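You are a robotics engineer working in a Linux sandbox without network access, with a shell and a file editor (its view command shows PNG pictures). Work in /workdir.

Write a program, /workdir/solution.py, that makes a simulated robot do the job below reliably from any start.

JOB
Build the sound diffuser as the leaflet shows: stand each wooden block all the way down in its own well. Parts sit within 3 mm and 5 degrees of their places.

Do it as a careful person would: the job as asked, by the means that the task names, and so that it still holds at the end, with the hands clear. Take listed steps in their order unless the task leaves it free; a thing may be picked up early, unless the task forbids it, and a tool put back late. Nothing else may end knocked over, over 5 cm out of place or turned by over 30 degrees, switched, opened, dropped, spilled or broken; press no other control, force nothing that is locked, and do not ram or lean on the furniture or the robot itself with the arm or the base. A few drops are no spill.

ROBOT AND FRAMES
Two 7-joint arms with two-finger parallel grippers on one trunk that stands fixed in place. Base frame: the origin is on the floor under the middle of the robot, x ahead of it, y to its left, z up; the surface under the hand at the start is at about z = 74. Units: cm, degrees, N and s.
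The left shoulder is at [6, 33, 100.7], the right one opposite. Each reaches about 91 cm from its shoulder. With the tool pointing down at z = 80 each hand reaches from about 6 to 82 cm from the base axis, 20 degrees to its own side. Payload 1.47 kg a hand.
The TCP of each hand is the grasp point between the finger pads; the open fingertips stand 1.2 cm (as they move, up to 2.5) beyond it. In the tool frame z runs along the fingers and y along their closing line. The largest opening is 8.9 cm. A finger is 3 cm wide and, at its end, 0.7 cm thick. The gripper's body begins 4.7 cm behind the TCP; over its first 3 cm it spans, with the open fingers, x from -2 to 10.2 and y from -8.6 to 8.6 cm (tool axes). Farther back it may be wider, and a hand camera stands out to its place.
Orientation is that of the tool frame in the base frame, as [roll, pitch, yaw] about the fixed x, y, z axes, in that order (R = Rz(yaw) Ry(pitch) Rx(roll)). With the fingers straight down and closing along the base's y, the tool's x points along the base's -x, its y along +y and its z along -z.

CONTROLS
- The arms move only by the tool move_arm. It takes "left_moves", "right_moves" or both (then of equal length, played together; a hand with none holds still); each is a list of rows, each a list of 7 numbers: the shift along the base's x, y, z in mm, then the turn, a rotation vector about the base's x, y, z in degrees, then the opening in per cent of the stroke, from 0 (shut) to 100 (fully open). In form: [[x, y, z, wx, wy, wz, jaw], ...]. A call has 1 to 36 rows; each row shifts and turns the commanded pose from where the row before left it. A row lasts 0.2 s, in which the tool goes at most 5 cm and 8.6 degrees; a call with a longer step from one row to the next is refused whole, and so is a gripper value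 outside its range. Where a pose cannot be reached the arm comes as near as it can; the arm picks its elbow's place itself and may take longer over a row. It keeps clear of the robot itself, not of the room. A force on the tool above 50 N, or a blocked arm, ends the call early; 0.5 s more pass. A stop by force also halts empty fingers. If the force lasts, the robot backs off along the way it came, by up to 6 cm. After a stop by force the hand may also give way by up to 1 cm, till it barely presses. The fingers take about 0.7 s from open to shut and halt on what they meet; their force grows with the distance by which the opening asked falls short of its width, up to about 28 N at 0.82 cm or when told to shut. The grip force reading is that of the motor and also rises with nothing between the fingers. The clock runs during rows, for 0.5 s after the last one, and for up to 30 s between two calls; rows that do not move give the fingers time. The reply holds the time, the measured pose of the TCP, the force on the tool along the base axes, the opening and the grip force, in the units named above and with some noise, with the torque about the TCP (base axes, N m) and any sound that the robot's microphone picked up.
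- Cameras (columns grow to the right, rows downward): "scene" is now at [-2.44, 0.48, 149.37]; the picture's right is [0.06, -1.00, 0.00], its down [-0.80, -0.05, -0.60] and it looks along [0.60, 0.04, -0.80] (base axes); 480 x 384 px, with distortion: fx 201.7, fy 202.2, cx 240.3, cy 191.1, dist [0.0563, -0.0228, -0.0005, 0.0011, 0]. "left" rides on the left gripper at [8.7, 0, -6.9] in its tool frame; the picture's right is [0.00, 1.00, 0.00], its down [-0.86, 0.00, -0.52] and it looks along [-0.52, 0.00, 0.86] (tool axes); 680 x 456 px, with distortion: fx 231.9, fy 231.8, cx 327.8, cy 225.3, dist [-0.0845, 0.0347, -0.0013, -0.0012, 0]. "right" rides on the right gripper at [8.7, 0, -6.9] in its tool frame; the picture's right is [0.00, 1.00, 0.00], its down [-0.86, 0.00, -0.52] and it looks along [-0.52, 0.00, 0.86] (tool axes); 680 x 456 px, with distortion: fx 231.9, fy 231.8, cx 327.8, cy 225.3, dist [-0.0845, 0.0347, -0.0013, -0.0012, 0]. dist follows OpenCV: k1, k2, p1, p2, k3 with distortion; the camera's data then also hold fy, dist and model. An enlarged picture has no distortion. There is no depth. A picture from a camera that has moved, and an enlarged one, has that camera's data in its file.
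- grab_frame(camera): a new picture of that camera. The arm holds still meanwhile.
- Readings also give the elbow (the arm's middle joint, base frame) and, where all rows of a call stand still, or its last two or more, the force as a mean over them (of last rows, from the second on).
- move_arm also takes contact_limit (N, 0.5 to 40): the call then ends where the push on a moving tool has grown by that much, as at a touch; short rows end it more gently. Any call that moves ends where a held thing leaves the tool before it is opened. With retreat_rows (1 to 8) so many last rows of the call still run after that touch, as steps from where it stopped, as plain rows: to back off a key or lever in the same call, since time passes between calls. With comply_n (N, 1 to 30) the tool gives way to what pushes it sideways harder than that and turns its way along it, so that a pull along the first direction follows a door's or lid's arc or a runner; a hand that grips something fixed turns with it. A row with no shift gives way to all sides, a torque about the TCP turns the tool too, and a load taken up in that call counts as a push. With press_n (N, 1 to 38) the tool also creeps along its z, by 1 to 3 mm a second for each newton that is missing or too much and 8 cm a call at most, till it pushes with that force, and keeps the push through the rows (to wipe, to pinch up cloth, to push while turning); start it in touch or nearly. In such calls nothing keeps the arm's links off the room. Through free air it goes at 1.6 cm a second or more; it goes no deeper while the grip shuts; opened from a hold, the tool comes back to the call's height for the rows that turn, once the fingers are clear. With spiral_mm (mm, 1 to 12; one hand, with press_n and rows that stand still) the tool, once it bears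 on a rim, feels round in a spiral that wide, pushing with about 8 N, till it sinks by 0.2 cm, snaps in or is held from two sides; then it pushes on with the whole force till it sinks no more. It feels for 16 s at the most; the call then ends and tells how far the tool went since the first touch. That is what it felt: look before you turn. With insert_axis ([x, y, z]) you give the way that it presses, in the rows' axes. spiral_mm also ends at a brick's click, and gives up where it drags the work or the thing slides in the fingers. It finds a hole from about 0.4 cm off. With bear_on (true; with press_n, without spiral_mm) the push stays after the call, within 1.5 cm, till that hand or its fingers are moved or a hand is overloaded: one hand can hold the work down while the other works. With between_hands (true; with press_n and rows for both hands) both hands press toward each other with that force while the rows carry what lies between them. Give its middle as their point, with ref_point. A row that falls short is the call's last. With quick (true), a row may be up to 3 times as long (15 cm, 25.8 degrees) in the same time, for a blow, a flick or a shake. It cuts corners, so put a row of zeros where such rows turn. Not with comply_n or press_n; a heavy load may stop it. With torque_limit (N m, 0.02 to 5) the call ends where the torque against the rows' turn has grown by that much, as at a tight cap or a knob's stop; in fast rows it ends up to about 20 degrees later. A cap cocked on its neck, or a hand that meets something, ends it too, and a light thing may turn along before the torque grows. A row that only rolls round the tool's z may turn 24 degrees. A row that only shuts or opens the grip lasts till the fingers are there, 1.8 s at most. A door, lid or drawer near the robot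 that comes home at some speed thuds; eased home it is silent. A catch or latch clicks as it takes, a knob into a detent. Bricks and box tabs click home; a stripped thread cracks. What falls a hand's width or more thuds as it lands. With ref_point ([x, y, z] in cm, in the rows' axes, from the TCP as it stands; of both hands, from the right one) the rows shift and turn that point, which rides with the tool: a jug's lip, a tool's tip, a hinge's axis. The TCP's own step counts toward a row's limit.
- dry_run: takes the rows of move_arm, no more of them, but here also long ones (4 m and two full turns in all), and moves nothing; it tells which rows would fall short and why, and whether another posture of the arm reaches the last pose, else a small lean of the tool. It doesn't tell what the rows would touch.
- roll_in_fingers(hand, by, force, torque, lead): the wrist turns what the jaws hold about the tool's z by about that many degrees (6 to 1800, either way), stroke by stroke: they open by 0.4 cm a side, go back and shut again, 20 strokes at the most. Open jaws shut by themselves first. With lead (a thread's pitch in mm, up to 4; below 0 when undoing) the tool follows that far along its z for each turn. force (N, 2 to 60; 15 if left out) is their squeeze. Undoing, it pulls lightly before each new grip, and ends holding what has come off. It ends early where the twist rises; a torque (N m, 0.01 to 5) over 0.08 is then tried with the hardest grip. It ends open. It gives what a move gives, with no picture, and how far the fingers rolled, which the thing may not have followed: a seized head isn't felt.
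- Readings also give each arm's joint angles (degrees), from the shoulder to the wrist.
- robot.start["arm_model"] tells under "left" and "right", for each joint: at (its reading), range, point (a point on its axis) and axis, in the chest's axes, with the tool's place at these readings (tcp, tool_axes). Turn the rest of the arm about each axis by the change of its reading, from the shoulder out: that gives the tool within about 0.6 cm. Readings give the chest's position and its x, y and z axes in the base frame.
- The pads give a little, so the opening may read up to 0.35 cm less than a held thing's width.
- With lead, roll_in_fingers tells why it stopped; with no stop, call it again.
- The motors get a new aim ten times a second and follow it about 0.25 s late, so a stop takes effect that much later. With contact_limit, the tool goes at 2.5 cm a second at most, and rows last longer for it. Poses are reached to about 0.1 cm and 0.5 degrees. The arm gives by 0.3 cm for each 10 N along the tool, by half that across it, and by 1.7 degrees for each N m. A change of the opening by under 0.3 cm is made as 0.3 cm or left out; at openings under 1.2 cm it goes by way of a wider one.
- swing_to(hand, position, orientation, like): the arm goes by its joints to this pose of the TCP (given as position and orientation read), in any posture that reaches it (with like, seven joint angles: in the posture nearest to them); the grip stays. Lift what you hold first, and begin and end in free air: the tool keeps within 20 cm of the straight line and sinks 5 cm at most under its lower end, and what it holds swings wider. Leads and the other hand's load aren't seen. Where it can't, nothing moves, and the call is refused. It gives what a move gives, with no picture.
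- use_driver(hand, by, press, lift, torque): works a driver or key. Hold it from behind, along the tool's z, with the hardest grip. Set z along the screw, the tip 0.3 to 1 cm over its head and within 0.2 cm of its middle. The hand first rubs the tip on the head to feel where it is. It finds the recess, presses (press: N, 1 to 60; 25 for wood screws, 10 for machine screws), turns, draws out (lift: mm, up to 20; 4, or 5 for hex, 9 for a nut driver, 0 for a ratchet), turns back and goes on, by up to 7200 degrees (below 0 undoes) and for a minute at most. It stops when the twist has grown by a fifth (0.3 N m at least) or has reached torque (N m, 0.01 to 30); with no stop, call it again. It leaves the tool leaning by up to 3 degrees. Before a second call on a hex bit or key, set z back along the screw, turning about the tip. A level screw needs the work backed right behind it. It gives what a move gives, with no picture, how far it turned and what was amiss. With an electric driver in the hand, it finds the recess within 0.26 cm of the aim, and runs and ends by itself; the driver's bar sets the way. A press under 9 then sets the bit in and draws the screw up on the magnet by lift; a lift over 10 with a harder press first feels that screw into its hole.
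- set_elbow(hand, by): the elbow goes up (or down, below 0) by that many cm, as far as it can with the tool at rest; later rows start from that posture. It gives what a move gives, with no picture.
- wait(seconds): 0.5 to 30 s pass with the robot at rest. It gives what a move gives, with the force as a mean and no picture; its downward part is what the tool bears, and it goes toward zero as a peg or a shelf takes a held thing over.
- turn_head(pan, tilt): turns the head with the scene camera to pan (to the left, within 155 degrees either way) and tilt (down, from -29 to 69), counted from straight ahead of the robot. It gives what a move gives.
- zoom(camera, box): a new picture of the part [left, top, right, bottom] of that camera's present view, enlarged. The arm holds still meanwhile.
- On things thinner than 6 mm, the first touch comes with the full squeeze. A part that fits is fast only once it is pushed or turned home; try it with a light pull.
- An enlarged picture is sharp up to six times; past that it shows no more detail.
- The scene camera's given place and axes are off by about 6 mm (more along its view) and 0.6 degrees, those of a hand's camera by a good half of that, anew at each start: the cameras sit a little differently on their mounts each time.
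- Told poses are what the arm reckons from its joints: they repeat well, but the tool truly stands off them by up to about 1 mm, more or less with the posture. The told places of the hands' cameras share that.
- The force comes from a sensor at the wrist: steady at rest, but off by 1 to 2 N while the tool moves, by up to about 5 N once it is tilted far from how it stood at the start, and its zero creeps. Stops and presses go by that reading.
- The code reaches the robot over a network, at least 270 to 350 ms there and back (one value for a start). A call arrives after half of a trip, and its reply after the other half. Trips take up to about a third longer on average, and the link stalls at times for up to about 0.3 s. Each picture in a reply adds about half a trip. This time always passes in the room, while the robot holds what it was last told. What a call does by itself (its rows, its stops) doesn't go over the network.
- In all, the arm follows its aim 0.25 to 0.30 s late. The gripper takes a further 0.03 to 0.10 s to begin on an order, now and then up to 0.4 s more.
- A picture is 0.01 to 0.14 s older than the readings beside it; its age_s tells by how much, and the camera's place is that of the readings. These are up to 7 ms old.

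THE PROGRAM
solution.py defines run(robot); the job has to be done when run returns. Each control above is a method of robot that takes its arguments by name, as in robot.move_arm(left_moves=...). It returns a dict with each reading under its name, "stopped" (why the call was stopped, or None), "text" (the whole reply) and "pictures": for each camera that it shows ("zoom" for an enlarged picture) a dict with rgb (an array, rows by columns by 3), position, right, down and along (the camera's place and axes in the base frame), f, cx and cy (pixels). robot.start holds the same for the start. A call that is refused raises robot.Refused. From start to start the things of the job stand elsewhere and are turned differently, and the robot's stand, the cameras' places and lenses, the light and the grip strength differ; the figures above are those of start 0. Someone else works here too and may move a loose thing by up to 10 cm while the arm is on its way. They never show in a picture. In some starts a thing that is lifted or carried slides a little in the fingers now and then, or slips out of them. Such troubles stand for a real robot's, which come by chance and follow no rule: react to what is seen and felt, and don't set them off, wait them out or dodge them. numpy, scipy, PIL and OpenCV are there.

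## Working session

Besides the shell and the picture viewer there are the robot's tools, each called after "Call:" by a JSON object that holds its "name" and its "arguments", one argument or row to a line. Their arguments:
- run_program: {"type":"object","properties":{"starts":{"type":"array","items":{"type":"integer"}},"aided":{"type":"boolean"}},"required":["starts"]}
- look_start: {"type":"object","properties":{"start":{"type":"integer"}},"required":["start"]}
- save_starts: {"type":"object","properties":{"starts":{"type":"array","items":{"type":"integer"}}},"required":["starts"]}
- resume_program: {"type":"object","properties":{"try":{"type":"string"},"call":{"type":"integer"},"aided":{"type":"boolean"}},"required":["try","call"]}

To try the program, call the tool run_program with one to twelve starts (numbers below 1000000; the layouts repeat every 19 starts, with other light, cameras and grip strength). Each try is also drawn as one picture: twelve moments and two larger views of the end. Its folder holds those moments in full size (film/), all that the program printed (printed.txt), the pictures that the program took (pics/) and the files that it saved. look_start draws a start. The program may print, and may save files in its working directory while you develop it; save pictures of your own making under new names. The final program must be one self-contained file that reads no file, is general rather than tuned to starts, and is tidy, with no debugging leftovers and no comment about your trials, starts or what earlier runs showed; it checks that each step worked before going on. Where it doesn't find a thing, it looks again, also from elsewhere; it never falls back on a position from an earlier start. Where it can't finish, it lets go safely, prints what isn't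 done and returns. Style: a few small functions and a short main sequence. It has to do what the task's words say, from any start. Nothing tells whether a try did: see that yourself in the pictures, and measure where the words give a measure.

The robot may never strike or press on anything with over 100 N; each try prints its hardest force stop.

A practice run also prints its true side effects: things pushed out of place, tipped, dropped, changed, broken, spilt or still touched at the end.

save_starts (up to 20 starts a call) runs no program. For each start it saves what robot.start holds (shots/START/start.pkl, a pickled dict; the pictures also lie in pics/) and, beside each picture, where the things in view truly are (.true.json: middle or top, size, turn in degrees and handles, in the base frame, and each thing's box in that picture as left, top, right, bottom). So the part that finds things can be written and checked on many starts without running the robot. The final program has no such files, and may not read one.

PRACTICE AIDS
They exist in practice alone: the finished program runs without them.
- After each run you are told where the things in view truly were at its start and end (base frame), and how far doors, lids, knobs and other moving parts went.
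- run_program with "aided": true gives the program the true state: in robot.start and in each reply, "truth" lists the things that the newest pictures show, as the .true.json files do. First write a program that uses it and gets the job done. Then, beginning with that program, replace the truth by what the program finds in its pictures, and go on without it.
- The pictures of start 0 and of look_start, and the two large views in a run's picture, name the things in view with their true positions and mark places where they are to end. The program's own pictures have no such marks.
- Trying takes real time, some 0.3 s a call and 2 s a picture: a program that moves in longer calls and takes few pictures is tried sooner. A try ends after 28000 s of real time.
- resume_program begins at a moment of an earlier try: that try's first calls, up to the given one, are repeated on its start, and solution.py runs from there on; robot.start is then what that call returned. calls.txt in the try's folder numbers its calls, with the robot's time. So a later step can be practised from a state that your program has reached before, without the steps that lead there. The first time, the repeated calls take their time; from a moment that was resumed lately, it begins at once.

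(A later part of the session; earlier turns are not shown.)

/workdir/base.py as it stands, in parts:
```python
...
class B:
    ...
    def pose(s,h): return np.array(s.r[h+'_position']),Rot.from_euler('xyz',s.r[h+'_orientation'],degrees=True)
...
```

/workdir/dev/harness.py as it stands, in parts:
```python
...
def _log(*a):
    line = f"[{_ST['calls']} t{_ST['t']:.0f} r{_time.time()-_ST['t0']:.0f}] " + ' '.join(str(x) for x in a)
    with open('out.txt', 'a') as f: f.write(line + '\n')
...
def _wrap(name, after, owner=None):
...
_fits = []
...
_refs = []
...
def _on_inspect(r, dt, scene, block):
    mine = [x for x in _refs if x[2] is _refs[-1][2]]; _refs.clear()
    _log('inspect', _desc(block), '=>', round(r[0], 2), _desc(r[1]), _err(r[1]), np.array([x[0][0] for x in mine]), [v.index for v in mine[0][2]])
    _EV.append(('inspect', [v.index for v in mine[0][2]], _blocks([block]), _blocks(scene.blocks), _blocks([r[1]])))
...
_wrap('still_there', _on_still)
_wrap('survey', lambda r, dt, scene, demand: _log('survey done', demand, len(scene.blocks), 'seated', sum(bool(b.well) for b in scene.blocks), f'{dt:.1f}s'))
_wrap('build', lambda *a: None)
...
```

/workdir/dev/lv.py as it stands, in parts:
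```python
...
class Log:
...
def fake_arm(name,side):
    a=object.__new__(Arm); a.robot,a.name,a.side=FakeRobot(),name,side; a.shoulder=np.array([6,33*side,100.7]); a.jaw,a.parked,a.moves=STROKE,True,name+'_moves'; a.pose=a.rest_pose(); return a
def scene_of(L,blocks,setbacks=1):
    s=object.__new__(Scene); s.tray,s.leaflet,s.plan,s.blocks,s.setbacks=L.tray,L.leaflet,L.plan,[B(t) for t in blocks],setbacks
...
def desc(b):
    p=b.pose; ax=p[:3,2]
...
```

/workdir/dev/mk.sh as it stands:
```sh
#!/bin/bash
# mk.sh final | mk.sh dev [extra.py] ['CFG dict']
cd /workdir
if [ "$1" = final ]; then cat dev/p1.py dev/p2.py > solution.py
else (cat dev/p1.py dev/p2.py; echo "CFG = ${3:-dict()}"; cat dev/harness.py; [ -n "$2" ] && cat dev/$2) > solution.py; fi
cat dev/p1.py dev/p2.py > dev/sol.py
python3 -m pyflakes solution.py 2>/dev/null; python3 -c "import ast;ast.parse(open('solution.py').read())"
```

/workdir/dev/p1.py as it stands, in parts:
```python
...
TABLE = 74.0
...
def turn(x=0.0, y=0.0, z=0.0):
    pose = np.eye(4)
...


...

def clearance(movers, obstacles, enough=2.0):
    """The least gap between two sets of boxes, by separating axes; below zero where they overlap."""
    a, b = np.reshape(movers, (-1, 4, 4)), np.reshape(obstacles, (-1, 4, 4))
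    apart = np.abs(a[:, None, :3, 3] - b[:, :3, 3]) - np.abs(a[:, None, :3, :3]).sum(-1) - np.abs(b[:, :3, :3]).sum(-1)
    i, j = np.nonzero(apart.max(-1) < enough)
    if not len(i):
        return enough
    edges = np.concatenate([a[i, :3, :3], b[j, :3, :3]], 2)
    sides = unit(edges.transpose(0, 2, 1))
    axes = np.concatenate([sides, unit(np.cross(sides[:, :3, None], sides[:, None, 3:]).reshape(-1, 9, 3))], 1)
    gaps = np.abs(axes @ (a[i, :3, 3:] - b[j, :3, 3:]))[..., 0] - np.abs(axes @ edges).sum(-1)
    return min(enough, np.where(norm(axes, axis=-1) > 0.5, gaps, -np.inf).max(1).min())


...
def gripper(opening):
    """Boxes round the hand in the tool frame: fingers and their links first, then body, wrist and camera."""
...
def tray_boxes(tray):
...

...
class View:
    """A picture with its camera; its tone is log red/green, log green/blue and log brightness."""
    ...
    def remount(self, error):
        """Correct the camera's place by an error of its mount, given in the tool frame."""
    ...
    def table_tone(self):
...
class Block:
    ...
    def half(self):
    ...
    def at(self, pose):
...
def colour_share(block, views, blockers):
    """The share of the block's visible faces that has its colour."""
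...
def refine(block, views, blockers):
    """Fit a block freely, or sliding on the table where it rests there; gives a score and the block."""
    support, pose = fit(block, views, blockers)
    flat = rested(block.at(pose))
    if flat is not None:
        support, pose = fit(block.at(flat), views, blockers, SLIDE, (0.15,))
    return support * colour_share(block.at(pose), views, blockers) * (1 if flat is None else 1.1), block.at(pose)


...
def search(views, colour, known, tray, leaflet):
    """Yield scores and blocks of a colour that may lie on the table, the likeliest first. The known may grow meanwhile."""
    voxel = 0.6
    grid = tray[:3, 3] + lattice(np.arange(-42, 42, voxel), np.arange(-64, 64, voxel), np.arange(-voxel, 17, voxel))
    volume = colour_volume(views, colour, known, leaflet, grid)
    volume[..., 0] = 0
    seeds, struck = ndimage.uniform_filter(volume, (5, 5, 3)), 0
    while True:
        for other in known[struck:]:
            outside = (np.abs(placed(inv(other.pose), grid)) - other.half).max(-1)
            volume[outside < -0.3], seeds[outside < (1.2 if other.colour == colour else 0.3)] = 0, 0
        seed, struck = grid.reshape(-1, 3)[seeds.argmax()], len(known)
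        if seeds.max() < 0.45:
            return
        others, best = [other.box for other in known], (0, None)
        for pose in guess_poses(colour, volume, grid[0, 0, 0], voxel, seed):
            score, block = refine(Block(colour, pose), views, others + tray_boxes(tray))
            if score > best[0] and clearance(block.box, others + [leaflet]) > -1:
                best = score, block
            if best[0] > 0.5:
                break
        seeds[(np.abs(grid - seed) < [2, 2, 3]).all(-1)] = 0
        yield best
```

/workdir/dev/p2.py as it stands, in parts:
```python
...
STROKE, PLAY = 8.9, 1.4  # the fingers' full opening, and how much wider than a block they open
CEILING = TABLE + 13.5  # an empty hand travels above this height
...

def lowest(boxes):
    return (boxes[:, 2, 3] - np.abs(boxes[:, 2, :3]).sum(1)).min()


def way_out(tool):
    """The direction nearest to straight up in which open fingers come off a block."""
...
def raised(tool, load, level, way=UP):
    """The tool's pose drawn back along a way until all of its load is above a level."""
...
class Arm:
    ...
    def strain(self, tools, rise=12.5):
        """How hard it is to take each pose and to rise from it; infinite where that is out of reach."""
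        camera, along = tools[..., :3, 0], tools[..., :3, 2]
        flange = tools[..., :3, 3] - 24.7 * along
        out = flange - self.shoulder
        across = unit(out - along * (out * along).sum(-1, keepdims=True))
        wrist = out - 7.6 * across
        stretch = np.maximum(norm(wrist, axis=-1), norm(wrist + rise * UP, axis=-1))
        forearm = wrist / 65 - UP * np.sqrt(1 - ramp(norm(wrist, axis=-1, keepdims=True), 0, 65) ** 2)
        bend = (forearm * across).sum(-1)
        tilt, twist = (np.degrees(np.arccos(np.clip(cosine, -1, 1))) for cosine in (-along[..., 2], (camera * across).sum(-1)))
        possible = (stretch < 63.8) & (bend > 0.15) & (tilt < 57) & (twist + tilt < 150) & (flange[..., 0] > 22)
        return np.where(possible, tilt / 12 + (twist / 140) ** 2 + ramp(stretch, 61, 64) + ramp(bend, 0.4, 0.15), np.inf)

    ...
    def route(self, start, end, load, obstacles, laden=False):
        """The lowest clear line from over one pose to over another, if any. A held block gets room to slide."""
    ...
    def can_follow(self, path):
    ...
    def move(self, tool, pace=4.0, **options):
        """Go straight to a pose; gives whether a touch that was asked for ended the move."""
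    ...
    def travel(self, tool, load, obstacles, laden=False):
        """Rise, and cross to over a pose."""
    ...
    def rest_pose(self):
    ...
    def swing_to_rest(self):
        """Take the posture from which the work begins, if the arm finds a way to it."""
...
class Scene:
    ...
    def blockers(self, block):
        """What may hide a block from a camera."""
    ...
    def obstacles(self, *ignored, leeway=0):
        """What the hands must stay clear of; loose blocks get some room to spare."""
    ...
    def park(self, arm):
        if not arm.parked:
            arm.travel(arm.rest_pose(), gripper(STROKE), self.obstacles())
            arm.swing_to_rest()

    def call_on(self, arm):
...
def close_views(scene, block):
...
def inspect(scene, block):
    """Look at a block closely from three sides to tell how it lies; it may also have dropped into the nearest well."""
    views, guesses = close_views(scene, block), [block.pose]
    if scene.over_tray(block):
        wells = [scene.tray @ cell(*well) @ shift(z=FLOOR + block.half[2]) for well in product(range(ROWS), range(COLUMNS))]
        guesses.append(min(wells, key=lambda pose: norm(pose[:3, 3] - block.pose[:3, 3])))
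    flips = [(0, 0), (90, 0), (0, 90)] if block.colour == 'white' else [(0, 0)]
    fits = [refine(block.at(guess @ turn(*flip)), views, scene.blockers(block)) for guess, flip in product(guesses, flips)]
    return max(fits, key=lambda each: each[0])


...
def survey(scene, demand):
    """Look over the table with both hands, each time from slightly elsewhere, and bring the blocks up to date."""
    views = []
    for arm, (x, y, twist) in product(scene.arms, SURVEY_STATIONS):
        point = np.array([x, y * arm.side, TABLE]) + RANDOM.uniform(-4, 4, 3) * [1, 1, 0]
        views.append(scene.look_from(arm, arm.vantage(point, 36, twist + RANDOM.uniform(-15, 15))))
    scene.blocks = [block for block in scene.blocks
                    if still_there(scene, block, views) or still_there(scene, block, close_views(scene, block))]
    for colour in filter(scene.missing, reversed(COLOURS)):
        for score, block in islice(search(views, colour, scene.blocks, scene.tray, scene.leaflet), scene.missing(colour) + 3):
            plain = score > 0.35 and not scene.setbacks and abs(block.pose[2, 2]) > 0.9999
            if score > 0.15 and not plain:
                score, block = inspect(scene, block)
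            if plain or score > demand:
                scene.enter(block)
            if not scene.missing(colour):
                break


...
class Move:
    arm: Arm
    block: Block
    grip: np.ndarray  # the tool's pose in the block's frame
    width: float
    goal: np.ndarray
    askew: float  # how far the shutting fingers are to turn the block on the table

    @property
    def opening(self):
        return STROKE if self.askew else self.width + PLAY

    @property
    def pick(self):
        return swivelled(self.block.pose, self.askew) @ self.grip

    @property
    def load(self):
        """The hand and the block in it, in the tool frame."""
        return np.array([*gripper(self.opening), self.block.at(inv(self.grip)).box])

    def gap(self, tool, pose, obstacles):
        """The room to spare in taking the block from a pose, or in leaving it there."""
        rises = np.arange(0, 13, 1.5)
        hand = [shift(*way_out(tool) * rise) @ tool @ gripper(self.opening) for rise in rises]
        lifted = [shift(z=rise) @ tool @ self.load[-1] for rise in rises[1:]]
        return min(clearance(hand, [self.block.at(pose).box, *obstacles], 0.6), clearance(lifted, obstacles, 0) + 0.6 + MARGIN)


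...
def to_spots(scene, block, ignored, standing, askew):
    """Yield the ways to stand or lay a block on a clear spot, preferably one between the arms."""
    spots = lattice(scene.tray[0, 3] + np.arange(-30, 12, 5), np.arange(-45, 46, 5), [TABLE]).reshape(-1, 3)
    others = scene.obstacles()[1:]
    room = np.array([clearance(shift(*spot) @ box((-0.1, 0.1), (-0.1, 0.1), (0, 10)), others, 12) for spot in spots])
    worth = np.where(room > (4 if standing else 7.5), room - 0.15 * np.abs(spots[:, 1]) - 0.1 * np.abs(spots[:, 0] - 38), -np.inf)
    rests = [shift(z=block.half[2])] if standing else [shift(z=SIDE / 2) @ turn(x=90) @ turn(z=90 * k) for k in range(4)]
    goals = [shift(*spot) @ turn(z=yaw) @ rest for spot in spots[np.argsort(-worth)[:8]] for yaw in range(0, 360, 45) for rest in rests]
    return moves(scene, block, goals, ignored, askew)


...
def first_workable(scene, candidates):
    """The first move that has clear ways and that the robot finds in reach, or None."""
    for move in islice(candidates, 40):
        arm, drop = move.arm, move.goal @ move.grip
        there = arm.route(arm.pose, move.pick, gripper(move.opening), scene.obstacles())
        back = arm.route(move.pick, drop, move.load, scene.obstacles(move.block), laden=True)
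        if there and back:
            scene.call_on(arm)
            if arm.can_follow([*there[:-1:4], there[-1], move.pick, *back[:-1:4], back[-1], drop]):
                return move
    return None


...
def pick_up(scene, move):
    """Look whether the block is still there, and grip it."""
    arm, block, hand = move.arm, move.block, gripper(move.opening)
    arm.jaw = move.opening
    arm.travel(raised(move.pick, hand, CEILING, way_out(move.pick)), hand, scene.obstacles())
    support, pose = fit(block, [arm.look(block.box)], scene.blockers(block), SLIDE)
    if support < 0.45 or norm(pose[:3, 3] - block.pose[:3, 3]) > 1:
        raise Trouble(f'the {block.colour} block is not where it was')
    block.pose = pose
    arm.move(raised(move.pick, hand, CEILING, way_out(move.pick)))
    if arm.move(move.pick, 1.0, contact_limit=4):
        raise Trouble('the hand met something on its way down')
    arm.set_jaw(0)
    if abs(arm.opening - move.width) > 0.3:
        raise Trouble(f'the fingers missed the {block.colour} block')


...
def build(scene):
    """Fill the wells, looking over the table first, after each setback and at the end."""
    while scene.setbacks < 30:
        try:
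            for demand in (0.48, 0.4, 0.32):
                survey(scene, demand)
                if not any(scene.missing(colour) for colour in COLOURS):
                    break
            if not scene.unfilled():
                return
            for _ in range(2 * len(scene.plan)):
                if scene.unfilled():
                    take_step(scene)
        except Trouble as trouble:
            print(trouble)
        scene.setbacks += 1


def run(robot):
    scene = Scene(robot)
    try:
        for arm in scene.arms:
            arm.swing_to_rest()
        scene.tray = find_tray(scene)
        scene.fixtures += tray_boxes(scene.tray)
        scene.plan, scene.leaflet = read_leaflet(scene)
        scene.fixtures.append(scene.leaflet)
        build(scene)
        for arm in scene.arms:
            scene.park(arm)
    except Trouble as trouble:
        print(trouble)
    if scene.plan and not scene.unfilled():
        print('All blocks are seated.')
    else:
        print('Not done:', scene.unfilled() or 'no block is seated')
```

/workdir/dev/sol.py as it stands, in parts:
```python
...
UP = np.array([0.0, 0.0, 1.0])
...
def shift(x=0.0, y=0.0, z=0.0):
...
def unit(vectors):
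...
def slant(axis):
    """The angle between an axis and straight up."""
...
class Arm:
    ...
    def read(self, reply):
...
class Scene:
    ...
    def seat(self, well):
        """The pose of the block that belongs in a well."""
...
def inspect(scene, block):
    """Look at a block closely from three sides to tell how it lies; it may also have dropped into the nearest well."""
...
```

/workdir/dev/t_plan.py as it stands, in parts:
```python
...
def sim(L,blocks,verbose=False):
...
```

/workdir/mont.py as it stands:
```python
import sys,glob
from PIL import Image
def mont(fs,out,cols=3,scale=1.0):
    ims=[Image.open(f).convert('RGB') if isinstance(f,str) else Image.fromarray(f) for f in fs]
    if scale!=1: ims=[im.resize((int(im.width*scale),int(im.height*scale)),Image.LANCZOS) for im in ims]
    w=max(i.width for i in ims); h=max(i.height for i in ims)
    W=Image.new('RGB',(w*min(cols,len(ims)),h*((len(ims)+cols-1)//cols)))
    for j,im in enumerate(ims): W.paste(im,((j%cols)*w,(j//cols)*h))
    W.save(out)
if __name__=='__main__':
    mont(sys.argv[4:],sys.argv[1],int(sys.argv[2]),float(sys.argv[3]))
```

```bash
cd /workdir; cat > /tmp/a.py <<'E'
from lv import *
import re
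A=dict(left=fake_arm('left',1),right=fake_arm('right',-1)); R=[]
for f in sorted(glob.glob('/workdir/runs/01[247]_*/out.txt')):
    for m in re.finditer(r'mv (\w+) \[(.*?)\] \[(.*?)\].*? q \[(.*?)\]',open(f).read()):
        T=shift(*map(float,m[2].split(','))); T[:3,:3]=Rotation.from_euler('xyz',list(map(float,m[3].split(','))),degrees=True).as_matrix(); q=np.array(m[4].split(),int); a=A[m[1]]
        along=T[:3,2]; out=T[:3,3]-24.7*along-a.shoulder; ac=unit(out-along*(out@along)); w=out-7.6*ac
        fore=w/65-UP*np.sqrt(1-min(norm(w)/65,1)**2)
        R.append((norm(w),slant(-along),fore@ac,*q))
R=np.array(R)
print('rows: tilt bins; cols: wrist distance bins -> count/bad (|q5|>100 or q6<8)')
bad=(abs(R[:,7])>100)|(R[:,8]<8)
for t0,t1 in ((0,5),(5,22),(22,40),(40,60)):
    print(t0,t1,[f"{w0}:{(k:=(R[:,1]>=t0)&(R[:,1]<t1)&(R[:,0]>=w0)&(R[:,0]<w1)).sum()}/{(k&bad).sum()}" for w0,w1 in pairwise((0,15,20,25,30,35,45,70))])
print(np.unique(R[bad].round(0)//[3,9,1,20,20,20,20,20,20,20]*[3,9,1,20,20,20,20,20,20,20],axis=0)[:,[0,1,6,7,8,9]].astype(int).tolist())
E
dev/py /tmp/a.py; dev/story.sh 017_start56 500 800 | cut -c1-150 | tail -12;  dev/story.sh 017_start60 800 1150 | cut -c1-150 | tail -22
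```

```text
rows: tilt bins; cols: wrist distance bins -> count/bad (|q5|>100 or q6<8)
0 5 ['0:0/0', '15:4/0', '20:9/0', '25:56/0', '30:102/0', '35:754/0', '45:1780/0']
5 22 ['0:0/0', '15:0/0', '20:0/0', '25:4/0', '30:13/0', '35:66/0', '45:392/0']
22 40 ['0:0/0', '15:0/0', '20:0/0', '25:1/0', '30:2/0', '35:18/0', '45:43/0']
40 60 ['0:5/3', '15:16/7', '20:22/12', '25:8/2', '30:12/0', '35:20/4', '45:74/2']
[[12, 45, 160, 120, -20, -160], [12, 54, 160, 120, 40, -180], [18, 45, 160, 100, 40, 20], [18, 45, 140, 100, 40, 20], [18, 45, 140, 100, 40, -160], [18, 54, 140, -140, 0, 0], [18, 54, 140, -140, 0, 0], [18, 54, 160, 100, 40, -160], [18, 54, 160, 100, 40, -180], [21, 45, 140, 100, 40, -160], [21, 54, 140, 100, 20, -180], [24, 54, 140, -140, -20, 0], [24, 54, 140, -120, -20, 20], [24, 54, 160, 0, -20, -100], [24, 54, 140, 100, 20, -180], [24, 54, 140, 100, 20, -180], [24, 54, 140, 100, 20, -160], [24, 54, 140, 100, 40, -180], [27, 54, 140, -40, -20, -80], [36, 54, 120, -20, -40, 60], [42, 45, 100, -40, 0, -60], [42, 45, 100, -40, 0, -60], [48, 45, 100, -20, 0, 60], [51, 45, 80, -20, 0, 60]]
706 WAY teal [56.53 -8.04 77.6] slant 16 yaw -4 clearings 0 []
706 WAY teal [56.53 -8.04 77.6] slant 16 yaw -4 clearings 0 []
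706 WAY teal [56.53 -8.04 77.6] slant 16 yaw -4 clearings 0 []
706 TROUBLE in take_step no way was found to go on with the white blocks
730 survey done 0.48 17 seated 11
754 survey done 0.4 17 seated 11
778 survey done 0.32 17 seated 11
778 WAY teal [56.53 -8.04 77.6] slant 16 yaw -4 clearings 0 []
778 WAY teal [56.53 -8.04 77.6] slant 16 yaw -4 clearings 0 []
778 WAY teal [56.53 -8.04 77.6] slant 16 yaw -4 clearings 0 []
778 WAY teal [56.53 -8.04 77.6] slant 16 yaw -4 clearings 0 []
778 TROUBLE in take_step no way was found to go on with the white blocks
843 survey done 0.48 18 seated 11
844 MOVE 32 left white [27.9 0. 75.5] slant 0 yaw -45 -> [63.9 4.8 76.7] slant 0 tilts 0 0 grip [0. 0. 2.2] 
860 MOVE 33 left orange [47.9 30. 76.7] slant 0 yaw 0 -> [63.9 0.8 77.9] slant 0 tilts 0 0 grip [0. 0. 3.2] 
876 WAY teal [69.08 4.8 76.46] slant 90 yaw 180 advances 0 [('white', (0, 1)), ('orange', (0, 2))]
876 WAY white [63.91 4.81 76.7] slant 0 yaw 0 well (0, 1) clearings 1 [('orange', (0, 2))]
877 MOVE 34 left orange [63.9 0.8 77.9] slant 0 yaw 0 well (0, 2) -> [47.9 30. 76.7] slant 0 tilts 0 0 grip [0. 0. 3.2] 
893 MOVE 35 left white [63.9 4.8 76.7] slant 0 yaw 0 well (0, 1) -> [27.9 0. 75.5] slant 0 tilts 0 0 grip [0. 0. 2.2] 
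902 TROUBLE in carry_out stopped in row 12 (left hand): the held thing left the tool
902 TROUBLE in take_step stopped in row 12 (left hand): the held thing left the tool
924 survey done 0.48 17 seated 11
948 survey done 0.4 17 seated 11
972 survey done 0.32 17 seated 11
972 TROUBLE in take_step no way was found to go on with the white blocks
996 survey done 0.48 17 seated 11
1020 survey done 0.4 17 seated 11
1044 survey done 0.32 17 seated 11
1044 TROUBLE in take_step no way was found to go on with the white blocks
1068 survey done 0.48 17 seated 11
1092 survey done 0.4 17 seated 11
1116 survey done 0.32 17 seated 11
1116 TROUBLE in take_step no way was found to go on with the white blocks
1140 survey done 0.48 17 seated 11
```

```bash
cd /workdir; dev/story.sh 017_start56 440 706 all | grep "inspect\|search\|still_there False\|MOVE\|TROUBLE in carry" | cut -c1-175 | tail -22; dev/story.sh 017_start60 480 843 | cut -c1-150 | grep -v "take_step\|survey done" | tail -30; ls runs/017_start56 runs/017_start56/pics | head -14 | tr '\n' ' '
```

```text
442  still_there False white [59.91 -8.12 76.7] slant 0 yaw -0 well (1, 3) 0.28 0.26 [0.24 -0.01 5.05] err [-0.09 -0.12 0.] v 108 10
448  still_there False white [59.91 -8.12 76.7] slant 0 yaw -0 well (1, 3) 0.25 0.06 [0.05 0.01 -0.38] err [-0.09 -0.12 0.] v 118 3
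448 search teal v 108 0.33 teal [56.23 -8.01 77.41] slant 14 yaw 86 err [-1.87 0.09 -2.59]
454 inspect teal [56.23 -8.01 77.41] slant 14 yaw 86 => 0.4 teal [56.52 -8.07 77.6] slant 15 yaw 86 err [-1.58 0.03 -2.4] [0.4 0.32] 
454 search teal v 108 0.33 teal [56.18 -8. 77.4] slant 13 yaw 179 err [-1.92 0.1 -2.6]
460 inspect teal [56.18 -8. 77.4] slant 13 yaw 179 => 0.39 teal [56.57 -8.07 77.61] slant 16 yaw 176 err [-1.53 0.03 -2.39] [0.39 0.38] 
460 search teal v 108 0.31 teal [56.31 -7.97 77.43] slant 14 yaw -100 err [-1.79 0.13 -2.57]
466 inspect teal [56.31 -7.97 77.43] slant 14 yaw -100 => 0.39 teal [56.56 -8.08 77.64] slant 16 yaw -94 err [-1.54 0.02 -2.36] [0.39 0.37] 
466 search teal v 108 0.34 teal [56.2 -7.94 77.42] slant 13 yaw 177 err [-1.9 0.16 -2.58]
472 inspect teal [56.2 -7.94 77.42] slant 13 yaw 177 => 0.41 teal [56.52 -8.06 77.6] slant 15 yaw 176 err [-1.58 0.04 -2.4] [0.41 0.35] 
496 search teal v 133 0.28 teal [56.15 -7.85 77.47] slant 11 yaw -8 err [-1.95 0.25 -2.53]
502 inspect teal [56.15 -7.85 77.47] slant 11 yaw -8 => 0.37 teal [56.48 -8.07 77.63] slant 15 yaw -5 err [-1.62 0.03 -2.37] [0.37 0.37] 
502 search teal v 133 0.33 teal [56.31 -8.02 77.45] slant 166 yaw -0 err [-1.79 0.08 -2.55]
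508 inspect teal [56.31 -8.02 77.45] slant 166 yaw -0 => 0.4 teal [56.5 -8.07 77.62] slant 165 yaw -4 err [-1.6 0.03 -2.38] [0.4 0.32] 
508 search teal v 133 0.24 teal [56.01 -7.77 77.5] slant 9 yaw -12 err [-2.09 0.33 -2.5]
514 inspect teal [56.01 -7.77 77.5] slant 9 yaw -12 => 0.4 teal [56.53 -8.04 77.6] slant 16 yaw -4 err [-1.57 0.06 -2.4] [0.4 0.31] 
562  still_there False teal [56.53 -8.04 77.6] slant 16 yaw -4 0.35 0.86 [-0.12 0.01 2.64] err [-1.57 0.06 -2.4] v 162 10
592  still_there False teal [56.53 -8.04 77.6] slant 16 yaw -4 0.34 0.84 [-0.06 -0.03 -0.36] err [-1.57 0.06 -2.4] v 175 10
646  still_there False teal [56.53 -8.04 77.6] slant 16 yaw -4 0.34 0.87 [-0.09 -0.04 -0.94] err [-1.57 0.06 -2.4] v 198 10
700  still_there False teal [56.53 -8.04 77.6] slant 16 yaw -4 0.35 0.83 [-0.1 0. -0.25] err [-1.57 0.06 -2.4] v 221 10
486 inspect  0.76 teal [29.41 0.91 75.8] slant 90 yaw -96 err [-0.09 -0.09 0.] [0.76] 
489 MOVE 17 right teal [38.6 -3.2 78.] slant 0 yaw -167 -> [51.9 4.7 79.2] slant 0 tilts 0 0 grip [0. 0. 4.4] 
505 MOVE 18 right teal [29.4 0.9 75.8] slant 90 yaw -96 -> [27.9 20. 78.] slant 0 tilts 36 54 grip [-0. -1.3 3.1] 
522 TROUBLE in carry_out stopped in row 5 (right hand): the held thing left the tool
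555 inspect  0.82 teal [22.07 11.57 75.8] slant 90 yaw -60 err [-0.03 -0.13 0.] [0.82] 
558 MOVE 19 right teal [22.0 11.5 75.8] slant 90 yaw -60 -> [32.9 0. 75.8] slant 90 tilts 0 0 grip [0. 1.6 0.] 
575 MOVE 20 left teal [32.9 0. 75.8] slant 90 yaw -45 -> [42.9 25. 78.] slant 0 tilts 36 54 grip [0. 1.8 -0.8] 
623 MOVE 21 right teal [42.9 25. 78.] slant 0 yaw 45 -> [55.9 -3.2 79.2] slant 0 tilts 9 9 grip [-0.2 0. 3.8] 
638 WAY teal [69.07 4.81 76.46] slant 90 yaw 180 advances 0 [('brown', None), ('white', (0, 1)), ('orange', (0, 2))]
642 MOVE 22 left brown [74.1 13.5 79.2] slant 0 yaw -133 -> [37.9 0. 79.2] slant 0 tilts 9 9 grip [-0. -0.3 5.6] 
656 WAY teal [69.07 4.81 76.46] slant 90 yaw 180 advances 0 [('white', (0, 1)), ('orange', (0, 2))]
656 WAY white [63.91 4.81 76.7] slant 0 yaw 0 well (0, 1) clearings 1 [('orange', (0, 2))]
657 MOVE 23 left orange [63.9 0.8 77.9] slant 0 yaw 0 well (0, 2) -> [37.9 15. 76.7] slant 0 tilts 0 0 grip [0. 0. 3.2] 
672 MOVE 24 left white [63.9 4.8 76.7] slant 0 yaw 0 well (0, 1) -> [47.9 30. 75.5] slant 0 tilts 0 0 grip [0. 0. 2.6] 
687 MOVE 25 left teal [69.0 4.8 76.4] slant 90 yaw 180 -> [32.9 -25. 75.8] slant 90 tilts 26 9 grip [-0. -2.8 -2.6] 40
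690 TROUBLE in carry_out the left hand fell short of its aim
720 inspect  0.7 teal [69.08 4.8 76.47] slant 90 yaw -0 err [-0.02 -0.1 0.07] [0.7] 
721 MOVE 26 left white [47.9 30. 75.5] slant 0 yaw 0 -> [63.9 4.8 76.7] slant 0 tilts 0 0 grip [0. 0. 2.2] 
740 MOVE 27 right orange [37.9 15. 76.7] slant 0 yaw -45 -> [63.9 0.8 77.9] slant 0 tilts 0 0 grip [0. 0. 3.2] 
755 WAY teal [69.08 4.8 76.47] slant 90 yaw -0 advances 0 [('brown', None), ('white', (0, 1))]
756 MOVE 28 right brown [70.6 -7.6 79.2] slant 0 yaw -11 -> [37.9 15. 79.2] slant 0 tilts 9 9 grip [-0.2 0. 5.1] 
777 WAY teal [69.08 4.8 76.47] slant 90 yaw -0 advances 0 [('white', (0, 1))]
777 WAY white [63.91 4.81 76.7] slant 0 yaw 0 well (0, 1) clearings 1 [('orange', (0, 2))]
780 MOVE 29 left orange [63.9 0.8 77.9] slant 0 yaw 0 well (0, 2) -> [47.9 30. 76.7] slant 0 tilts 0 0 grip [0. 0. 3.2] 
795 MOVE 30 left white [63.9 4.8 76.7] slant 0 yaw 0 well (0, 1) -> [27.9 0. 75.5] slant 0 tilts 0 0 grip [0. 0. 2.6] 
810 MOVE 31 left teal [69.0 4.8 76.4] slant 90 yaw -0 -> [27.9 -30. 75.8] slant 90 tilts 26 9 grip [-0. -2.8 2.6] 40
813 TROUBLE in carry_out the left hand fell short of its aim
843 inspect  0.72 teal [69.08 4.8 76.46] slant 90 yaw 180 err [-0.02 -0.1 0.06] [0.72] 
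runs/017_start56: calls.txt film film.png out.txt pics printed.txt solution.py  runs/017_start56/pics: 000_left.json 000_left.png 000_right.json 000_right.png 
```

```bash
cd /workdir; ls runs/017_start60/film; ls runs/017_start60/pics | wc -l; ls runs/017_start60/pics | tail -32 | grep png | tr '\n' ' '; ls runs/017_start56/pics | grep png | sed -n '118,130p' | tr '\n' ' '; python3 -c "
import cv2;im=cv2.imread('runs/017_start60/film.png');print(im.shape)"
```

```text
00_0s.png
01_93s.png
02_212s.png
03_521s.png
04_891s.png
05_1220s.png
06_1674s.png
07_2311s.png
08_3008s.png
09_3702s.png
10_4328s.png
11_4868s.png
1372
951_zoom.png 957_zoom.png 960_zoom.png 970_left.png 972_left.png 974_left.png 976_left.png 978_left.png 982_right.png 984_right.png 986_right.png 988_right.png 990_right.png 994_left.png 996_left.png 998_left.png 1188_right.png 118_right.png 1190_right.png 1192_right.png 1196_left.png 1198_left.png 1200_left.png 1202_left.png 1204_left.png 1208_right.png 120_right.png 1210_right.png 1212_right.png (1000, 1280, 3)
```

```bash
cd /workdir; python3 - <<'E'
import cv2,numpy as np,glob
def pick(d,lo,hi): return [f for n,f in sorted((int(f.split('/')[-1].split('_')[0]),f) for f in glob.glob(f'runs/{d}/pics/*.png')) if lo<=n<=hi]
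a=['runs/017_start60/film/11_4868s.png']+[pick('017_start60',903,925)[i] for i in (0,4)]+pick('017_start56',449,454)
print(a)
ims=[cv2.resize(cv2.imread(f),(510,342)) for f in a]
cv2.imwrite('/tmp/m.png',np.vstack([np.hstack(ims[:3]),np.hstack(ims[3:6])]))
E
```

```text
['runs/017_start60/film/11_4868s.png', 'runs/017_start60/pics/903_zoom.png', 'runs/017_start60/pics/916_zoom.png', 'runs/017_start56/pics/451_zoom.png', 'runs/017_start56/pics/453_zoom.png']Traceback (most recent call last):
  File "<stdin>", line 6, in <module>
    return _nx.concatenate(arrs, 0, dtype=dtype, casting=casting)
           ~~~~~~~~~~~~~~~^^^^^^^^^^^^^^^^^^^^^^^^^^^^^^^^^^^^^^^
ValueError: all the input array dimensions except for the concatenation axis must match exactly, but along dimension 1, the array at index 0 has size 1530 and the array at index 1 has size 1020
```

View /tmp/m.png

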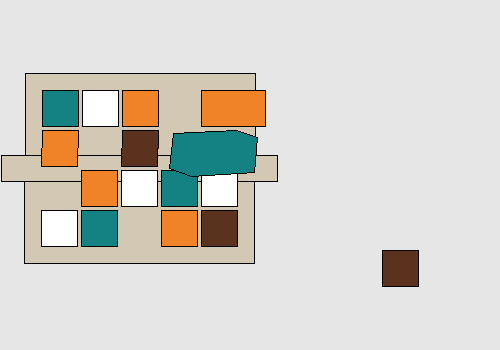

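```bash
cd /workdir; python3 - <<'E'
import cv2,numpy as np,glob
def pick(d,lo,hi): return [f for n,f in sorted((int(f.split('/')[-1].split('_')[0]),f) for f in glob.glob(f'runs/{d}/pics/*.png')) if lo<=n<=hi]
a=['runs/017_start60/film/11_4868s.png']+[f for f in pick('017_start60',960,1000) if 'zoom' not in f][:5:4]+pick('017_start56',440,475)[-3:]
print(a)
ims=[cv2.resize(cv2.imread(f),(510,342)) for f in a]
cv2.imwrite('/tmp/m.png',np.vstack([np.hstack(ims[:3]),np.hstack(ims[3:6])]))
E
```

```text
['runs/017_start60/film/11_4868s.png', 'runs/017_start60/pics/970_left.png', 'runs/017_start60/pics/978_left.png', 'runs/017_start56/pics/455_zoom.png', 'runs/017_start56/pics/461_zoom.png', 'runs/017_start56/pics/474_left.png']
```

View /tmp/m.png

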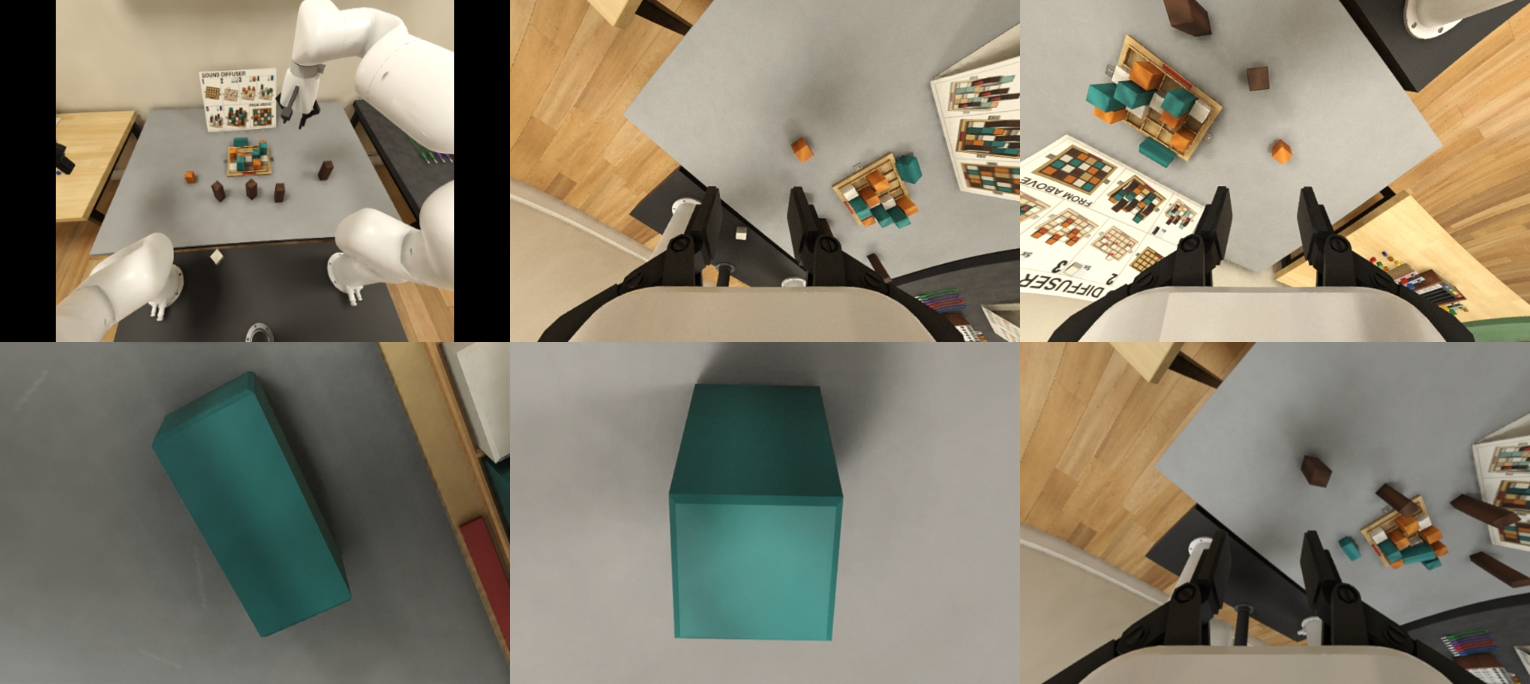

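```bash
cd /workdir; python3 - <<'E'
import cv2,numpy as np,glob
def pick(d,lo,hi): return [f for n,f in sorted((int(f.split('/')[-1].split('_')[0]),f) for f in glob.glob(f'runs/{d}/pics/*.png')) if lo<=n<=hi]
a=[f for f in pick('017_start56',600,800) if 'zoom' in f][:6]
print(a)
ims=[cv2.resize(cv2.imread(f),(450,340)) for f in a]
cv2.imwrite('/tmp/m.png',np.vstack([np.hstack(ims[:3]),np.hstack(ims[3:6])]))
E
cat runs/017_start56/pics/600_*.json 2>/dev/null | head -c 600; ls runs/017_start56/pics | grep "^6[0-3]" | tr '\n' ' '
```

```text
['runs/017_start56/pics/622_zoom.png', 'runs/017_start56/pics/624_zoom.png', 'runs/017_start56/pics/626_zoom.png', 'runs/017_start56/pics/653_zoom.png', 'runs/017_start56/pics/655_zoom.png', 'runs/017_start56/pics/657_zoom.png']
601_left.json 601_left.png 604_left.json 604_left.png 606_left.json 606_left.png 608_left.json 608_left.png 612_right.json 612_right.png 614_right.json 614_right.png 616_right.json 616_right.png 618_right.json 618_right.png 620_right.json 620_right.png 622_zoom.json 622_zoom.png 624_zoom.json 624_zoom.png 626_zoom.json 626_zoom.png 630_left.json 630_left.png 632_left.json 632_left.png 634_left.json 634_left.png 637_left.json 637_left.png 639_left.json 639_left.png 
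```

View /tmp/m.png

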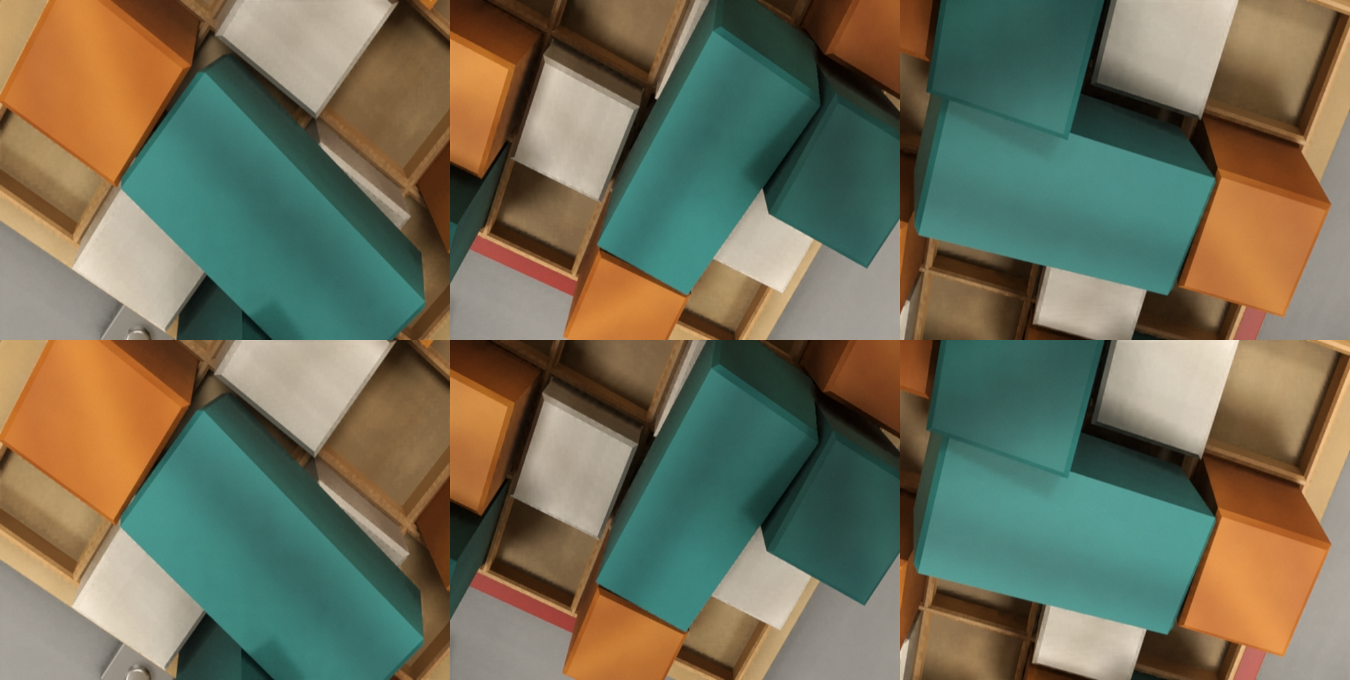

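```bash
cd /workdir; python3 - <<'E'
def edit(f,pairs):
    p=open(f).read()
    for a,b in pairs:
        assert p.count(a)==1,(a,p.count(a)); p=p.replace(a,b)
    open(f,'w').write(p)
edit('dev/p1.py',[
('''def clearance(movers''','''def lowest(boxes):
    return np.min(boxes[..., 2, 3] - np.abs(boxes[..., 2, :3]).sum(-1))


def clearance(movers'''),
('''    return support * colour_share(block.at(pose), views, blockers) * (1 if flat is None else 1.1), block.at(pose)
''','''    block = block.at(pose)
    if lowest(block.box) < TABLE - 0.5 or clearance(block.box, blockers) < -1.4:
        return 0.0, block
    return support * colour_share(block, views, blockers) * (1 if flat is None else 1.1), block


def lookalikes(block):
    """The block with the cube at one of its ends left in place, and the rest turned aside."""
    end = max(block.half[2] - block.half[0], 0)
    return [block.at(block.pose @ shift(z=z) @ turn(*flip) @ shift(z=end))
            for z in {-end, end} for flip in ((90, 0), (-90, 0), (0, 90), (0, -90))]
'''),
('''            score, block = refine(Block(colour, pose), views, others + tray_boxes(tray))
            if score > best[0] and clearance(block.box, others + [leaflet]) > -1:
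                best = score, block
            if best[0] > 0.5:
                break
''','''            score, block = refine(Block(colour, pose), views, others + tray_boxes(tray))
            if score > best[0] and clearance(block.box, others + [leaflet]) > -1:
                best = score, block
            if best[0] > 0.5:
                break
'''),
])
edit('dev/p2.py',[
('''def lowest(boxes):
    return (boxes[:, 2, 3] - np.abs(boxes[:, 2, :3]).sum(1)).min()


''',''),
('''        possible = (stretch < 63.8) & (bend > 0.15) & (tilt < 57) & (twist + tilt < 150) & (flange[..., 0] > 22)
''','''        unfolded = (norm(wrist, axis=-1) > 14 + 0.3 * tilt) & (flange[..., 0] > 22)
        possible = unfolded & (stretch < 63.8) & (bend > 0.15) & (tilt < 57) & (twist + tilt < 150)
'''),
('''        if not arm.parked:
            arm.travel(arm.rest_pose(), gripper(STROKE), self.obstacles())
            arm.swing_to_rest()
''','''        """Take an arm out of the way; if its posture allows no straight line, it rises and swings there."""
        if not arm.parked:
            path = arm.route(arm.pose, arm.rest_pose(), gripper(STROKE), self.obstacles())
            with suppress(Trouble):
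                if path and arm.can_follow(path[:-1:4] + path[-1:]):
                    arm.travel(arm.rest_pose(), gripper(STROKE), self.obstacles())
                else:
                    arm.move(raised(arm.pose, gripper(STROKE), CEILING + 15))
            arm.swing_to_rest()

    def park_both(self):
        for arm in self.arms:
            self.park(arm)
'''),
('''    views, guesses = close_views(scene, block), [block.pose]
''','''    views, guesses = close_views(scene, block), [block]
'''),
('''        guesses.append(min(wells, key=lambda pose: norm(pose[:3, 3] - block.pose[:3, 3])))
    flips = [(0, 0), (90, 0), (0, 90)] if block.colour == 'white' else [(0, 0)]
    fits = [refine(block.at(guess @ turn(*flip)), views, scene.blockers(block)) for guess, flip in product(guesses, flips)]
    return max(fits, key=lambda each: each[0])
''','''        guesses.append(block.at(min(wells, key=lambda pose: norm(pose[:3, 3] - block.pose[:3, 3]))))
    fits = [refine(guess, views, scene.blockers(block)) for guess in guesses]
    fits += [refine(guess, views, scene.blockers(block)) for _, fitted in fits for guess in lookalikes(fitted)]
    return max(fits, key=lambda each: each[0])
'''),
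('''    views = []
    for arm, (x, y, twist)''','''    scene.park_both()
    views = []
    for arm, (x, y, twist)'''),
('''    @property
    def load(self):''','''    @property
    def approach(self):
        return raised(self.pick, gripper(self.opening), CEILING, way_out(self.pick))

    @property
    def load(self):'''),
("np.arange(-30, 12, 5), np.arange(-45, 46, 5)","np.arange(-25, 12, 5), np.arange(-45, 46, 5)"),
("there = arm.route(arm.pose, move.pick,","there = arm.route(arm.pose, move.approach,"),
("there[-1], move.pick, *back","there[-1], move.approach, move.pick, *back"),
('''    arm, block, hand = move.arm, move.block, gripper(move.opening)
    arm.jaw = move.opening
    arm.travel(raised(move.pick, hand, CEILING, way_out(move.pick)), hand, scene.obstacles())
''','''    arm, block = move.arm, move.block
    arm.jaw = move.opening
    arm.travel(move.approach, gripper(move.opening), scene.obstacles())
'''),
("    arm.move(raised(move.pick, hand, CEILING, way_out(move.pick)))\n","    arm.move(move.approach)\n"),
('''        for arm in scene.arms:
            scene.park(arm)
    except Trouble as trouble:
        print(trouble)
    if scene.plan''','''    except Trouble as trouble:
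        print(trouble)
    scene.park_both()
    if scene.plan'''),
])
edit('dev/harness.py',[("_wrap('survey', lambda r, dt, scene, demand: _log(","_wrap('survey', lambda r, dt, scene, demand: _fits.clear() or _refs.clear() or _log("),
("np.array([x[0][0] for x in mine])","np.sort([x[0][0] for x in mine])[::-1][:4]")])
E
dev/mk.sh dev "" "dict(drop=0.4,drops=3,tray=9)"
grep "calibrate\|print v" runs/017_start56/out.txt | cut -c1-200; cat runs/017_start56/pics/653_zoom.json | tr -d ' \n' | cut -c1-400; echo; sed -n 12,40p dev/t_insp.py
```

```text
[18 t42 r24] calibrate [1, 2, 3, 4, 5, 6, 7] 0.97 [-0.3  -0.08 -0.04 -0.09 -0.24 -0.5 ] [57.93 -4.13 74.  ] yaw -0.12 0.2s
[34 t83 r47] calibrate [8, 9, 10, 11, 12, 13, 14] 0.96 [-0.07  0.13  0.14  0.15 -0.14  0.46] [57.91 -4.1  74.  ] yaw -0.12 0.2s
[38 t95 r54] print v 15 0.69 [ 83.42 -20.67  80.28] [0. 1. 0.] 0.3s
[39 t95 r55] print v 16 0.79 [ 83.24 -20.66  80.26] [0. 1. 0.] 0.3s
[43 t107 r61] print v 17 0.68 [ 83.52 -20.66  80.28] [0.02 1.   0.  ] 0.3s
[44 t107 r63] print v 18 0.75 [ 83.35 -20.71  80.26] [0. 1. 0.] 0.4s
{"position":[51.42,-1.15,101.54],"right":[0.8082,0.589,-0.0021],"down":[0.5062,-0.6928,0.5136],"along":[0.301,-0.4161,-0.8581],"f":1227.4,"cx":354.4,"cy":446.4,"age_s":0.029}

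    L=Log(d+'/log.pkl'); out=[]; st=int(d.split('start')[1])
    for e in L.events:
        if e[0]=='inspect':
            V=[L.v(i) for i in e[1]]; sol.close_views=lambda *a:V
            sc,b=sol.inspect(scene_of(L,e[3]),B(e[2][0])); out.append(f"{st}/{e[1][0]} {b.colour[0]} {sc:.2f} e{err(b,V[0]):.1f} s{min(slant(b.pose[:3,2]),slant(-b.pose[:3,2])):.0f}")
    return out
if __name__=='__main__':
    print(' | '.join(sum(Pool(2).map(one,sorted(glob.glob('/workdir/runs/'+os.environ.get('RUN','012')+'_start*'))),[])))
```

```bash
cd /workdir; python3 - <<'E'
p=open('dev/p1.py').read()
a='''    if lowest(block.box) < TABLE - 0.5 or clearance(block.box, blockers) < -1.4:
        return 0.0, block
    return support * colour_share(block, views, blockers) * (1 if flat is None else 1.1), block
'''
b='''    sunken = lowest(block.box) < TABLE - 0.5 or clearance(block.box, blockers) < -1.4
    return support * colour_share(block, views, blockers) * (0.6 if sunken else 1 if flat is None else 1.1), block
'''
assert a in p; open('dev/p1.py','w').write(p.replace(a,b))
E
dev/mk.sh dev "" "dict(drop=0.4,drops=3,tray=9)"; cat > /tmp/a.py <<'E'
from lv import *
import json,time
from types import SimpleNamespace as NS
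R=Log('014_start51'); r=R.views[5]; v=R.v(5); rel=inv(v.tool)@v.told
M=dict(left=[-0.3,-0.08,-0.04,-0.09,-0.24,-0.5],right=[-0.07,0.13,0.14,0.15,-0.14,0.46])
def load(n,kind,arm,neutral=None):
    f=f'/workdir/runs/017_start56/pics/{n}_{kind}'; p=json.load(open(f+'.json')); p['rgb']=cv2.imread(f+'.png')[...,::-1]
    c=shift(*p['position']); c[:3,:3]=Rotation.from_matrix(np.transpose([p[k] for k in('right','down','along')])).as_matrix()
    v=View(p,c@inv(rel),5.0); v.neutral=v.table_tone() if neutral is None else neutral; v.tone-=v.neutral; v.remount(np.array(M[arm])); return v
S=[load(n,'left','left') for n in(630,632,634,637,639)]+[load(n,'right','right') for n in(612,614,616,618,620)]
V=[load(n,'zoom','right',S[-1].neutral) for n in(653,655,657)]
L=NS(tray=shift(57.92,-4.11,74)@turn(z=-.12),plan=R.plan,leaflet=shift(83.3-R.tray[0,3]-27,-9)@R.leaflet)
s=scene_of(L,[])
for w,c in L.plan.items():
    if c in('white','orange') and w!=(1,3) or w in((3,1),(1,4)): s.blocks.append(Block(c,s.seat(w),w))
s.blocks.append(Block('teal',shift(42.6,3.7,75.8)@turn(z=97)@turn(x=90)))
sol.close_views=lambda *a:V
for sc,b in islice(search(S,'teal',s.blocks,L.tray,L.leaflet),3):
    t=time.time(); sc2,b2=inspect(s,b); print(round(sc,2),desc(b),'=>',round(sc2,2),desc(b2),round(time.time()-t,1))
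b=Block('teal',shift(56.53,-8.04,77.6)@turn(y=-16)); sc2,b2=inspect(s,b); print(round(sc2,2),desc(b2))
s.blocks.append(b2)
import t_plan
print(t_plan.sim(L,[(b.colour,b.pose,b.well) for b in s.blocks])[:4])
E
dev/py /tmp/a.py; RUN=014 dev/py dev/t_insp.py | tr '|' '\n' | awk '{if ($3<0.55 || substr($4,2)+0>0.35) printf "%s |", $0} END {print NR}' | cut -c1-2500
```

```text
0.49 teal [58.  -8.2 80. ] slant 102 az 175 => 0.65 teal [58.  -8.2 80.1] slant 103 az 176 0.9
0.4 teal [58.  -8.2 80.1] slant 107 az 177 => 0.65 teal [58.  -8.2 80.1] slant 103 az 176 0.9
0.49 teal [58.  -8.2 80. ] slant 102 az 176 => 0.66 teal [58.  -8.2 80.1] slant 103 az 176 1.0
0.65 teal [58.  -8.2 80.1] slant 77 az -4
('ok', 1, 0, 'tl')
 43/102 b 0.82 e14.3 s90  | 43/122 b 0.77 e16.5 s90  | 44/58 b 0.81 e22.3 s90  | 44/173 t 0.70 e7.0 s90  | 44/196 o 0.69 e14.2 s0  | 44/249 t 0.71 e13.0 s85  | 44/305 t 0.72 e30.6 s0  | 44/325 o 0.67 e11.0 s0  | 44/357 t 0.78 e25.0 s90  | 44/419 b 0.80 e28.5 s90  | 44/454 t 0.78 e17.5 s90  | 46/29 b 0.20 e3.5 s67  | 46/32 b 0.18 e3.4 s64  | 46/35 b 0.20 e2.5 s4  | 46/75 w 0.48 e0.1 s0  | 47/113 b 0.80 e18.7 s90  | 47/136 b 0.70 e16.1 s0  | 49/54 w 0.61 e9.1 s0  | 49/72 w 0.72 e18.3 s0  | 50/130 b 0.85 e9.1 s90  | 50/144 b 0.86 e9.5 s90  | 51/226 b 0.70 e20.8 s90  | 51/240 b 0.73 e15.7 s90  | 51/275 b 0.68 e13.8 s0  | 51/278 t 0.22 e2.7 s90  | 51/398 b 0.70 e18.4 s0  | 51/432 b 0.65 e18.5 s0  | 51/523 b 0.69 e18.9 s0  | 51/626 b 0.68 e18.3 s0  | 51/678 b 0.71 e18.0 s0  | 51/739 b 0.71 e18.3 s0  | 51/800 b 0.66 e18.3 s0  | 53/57 w 0.59 e11.2 s0  |104
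```

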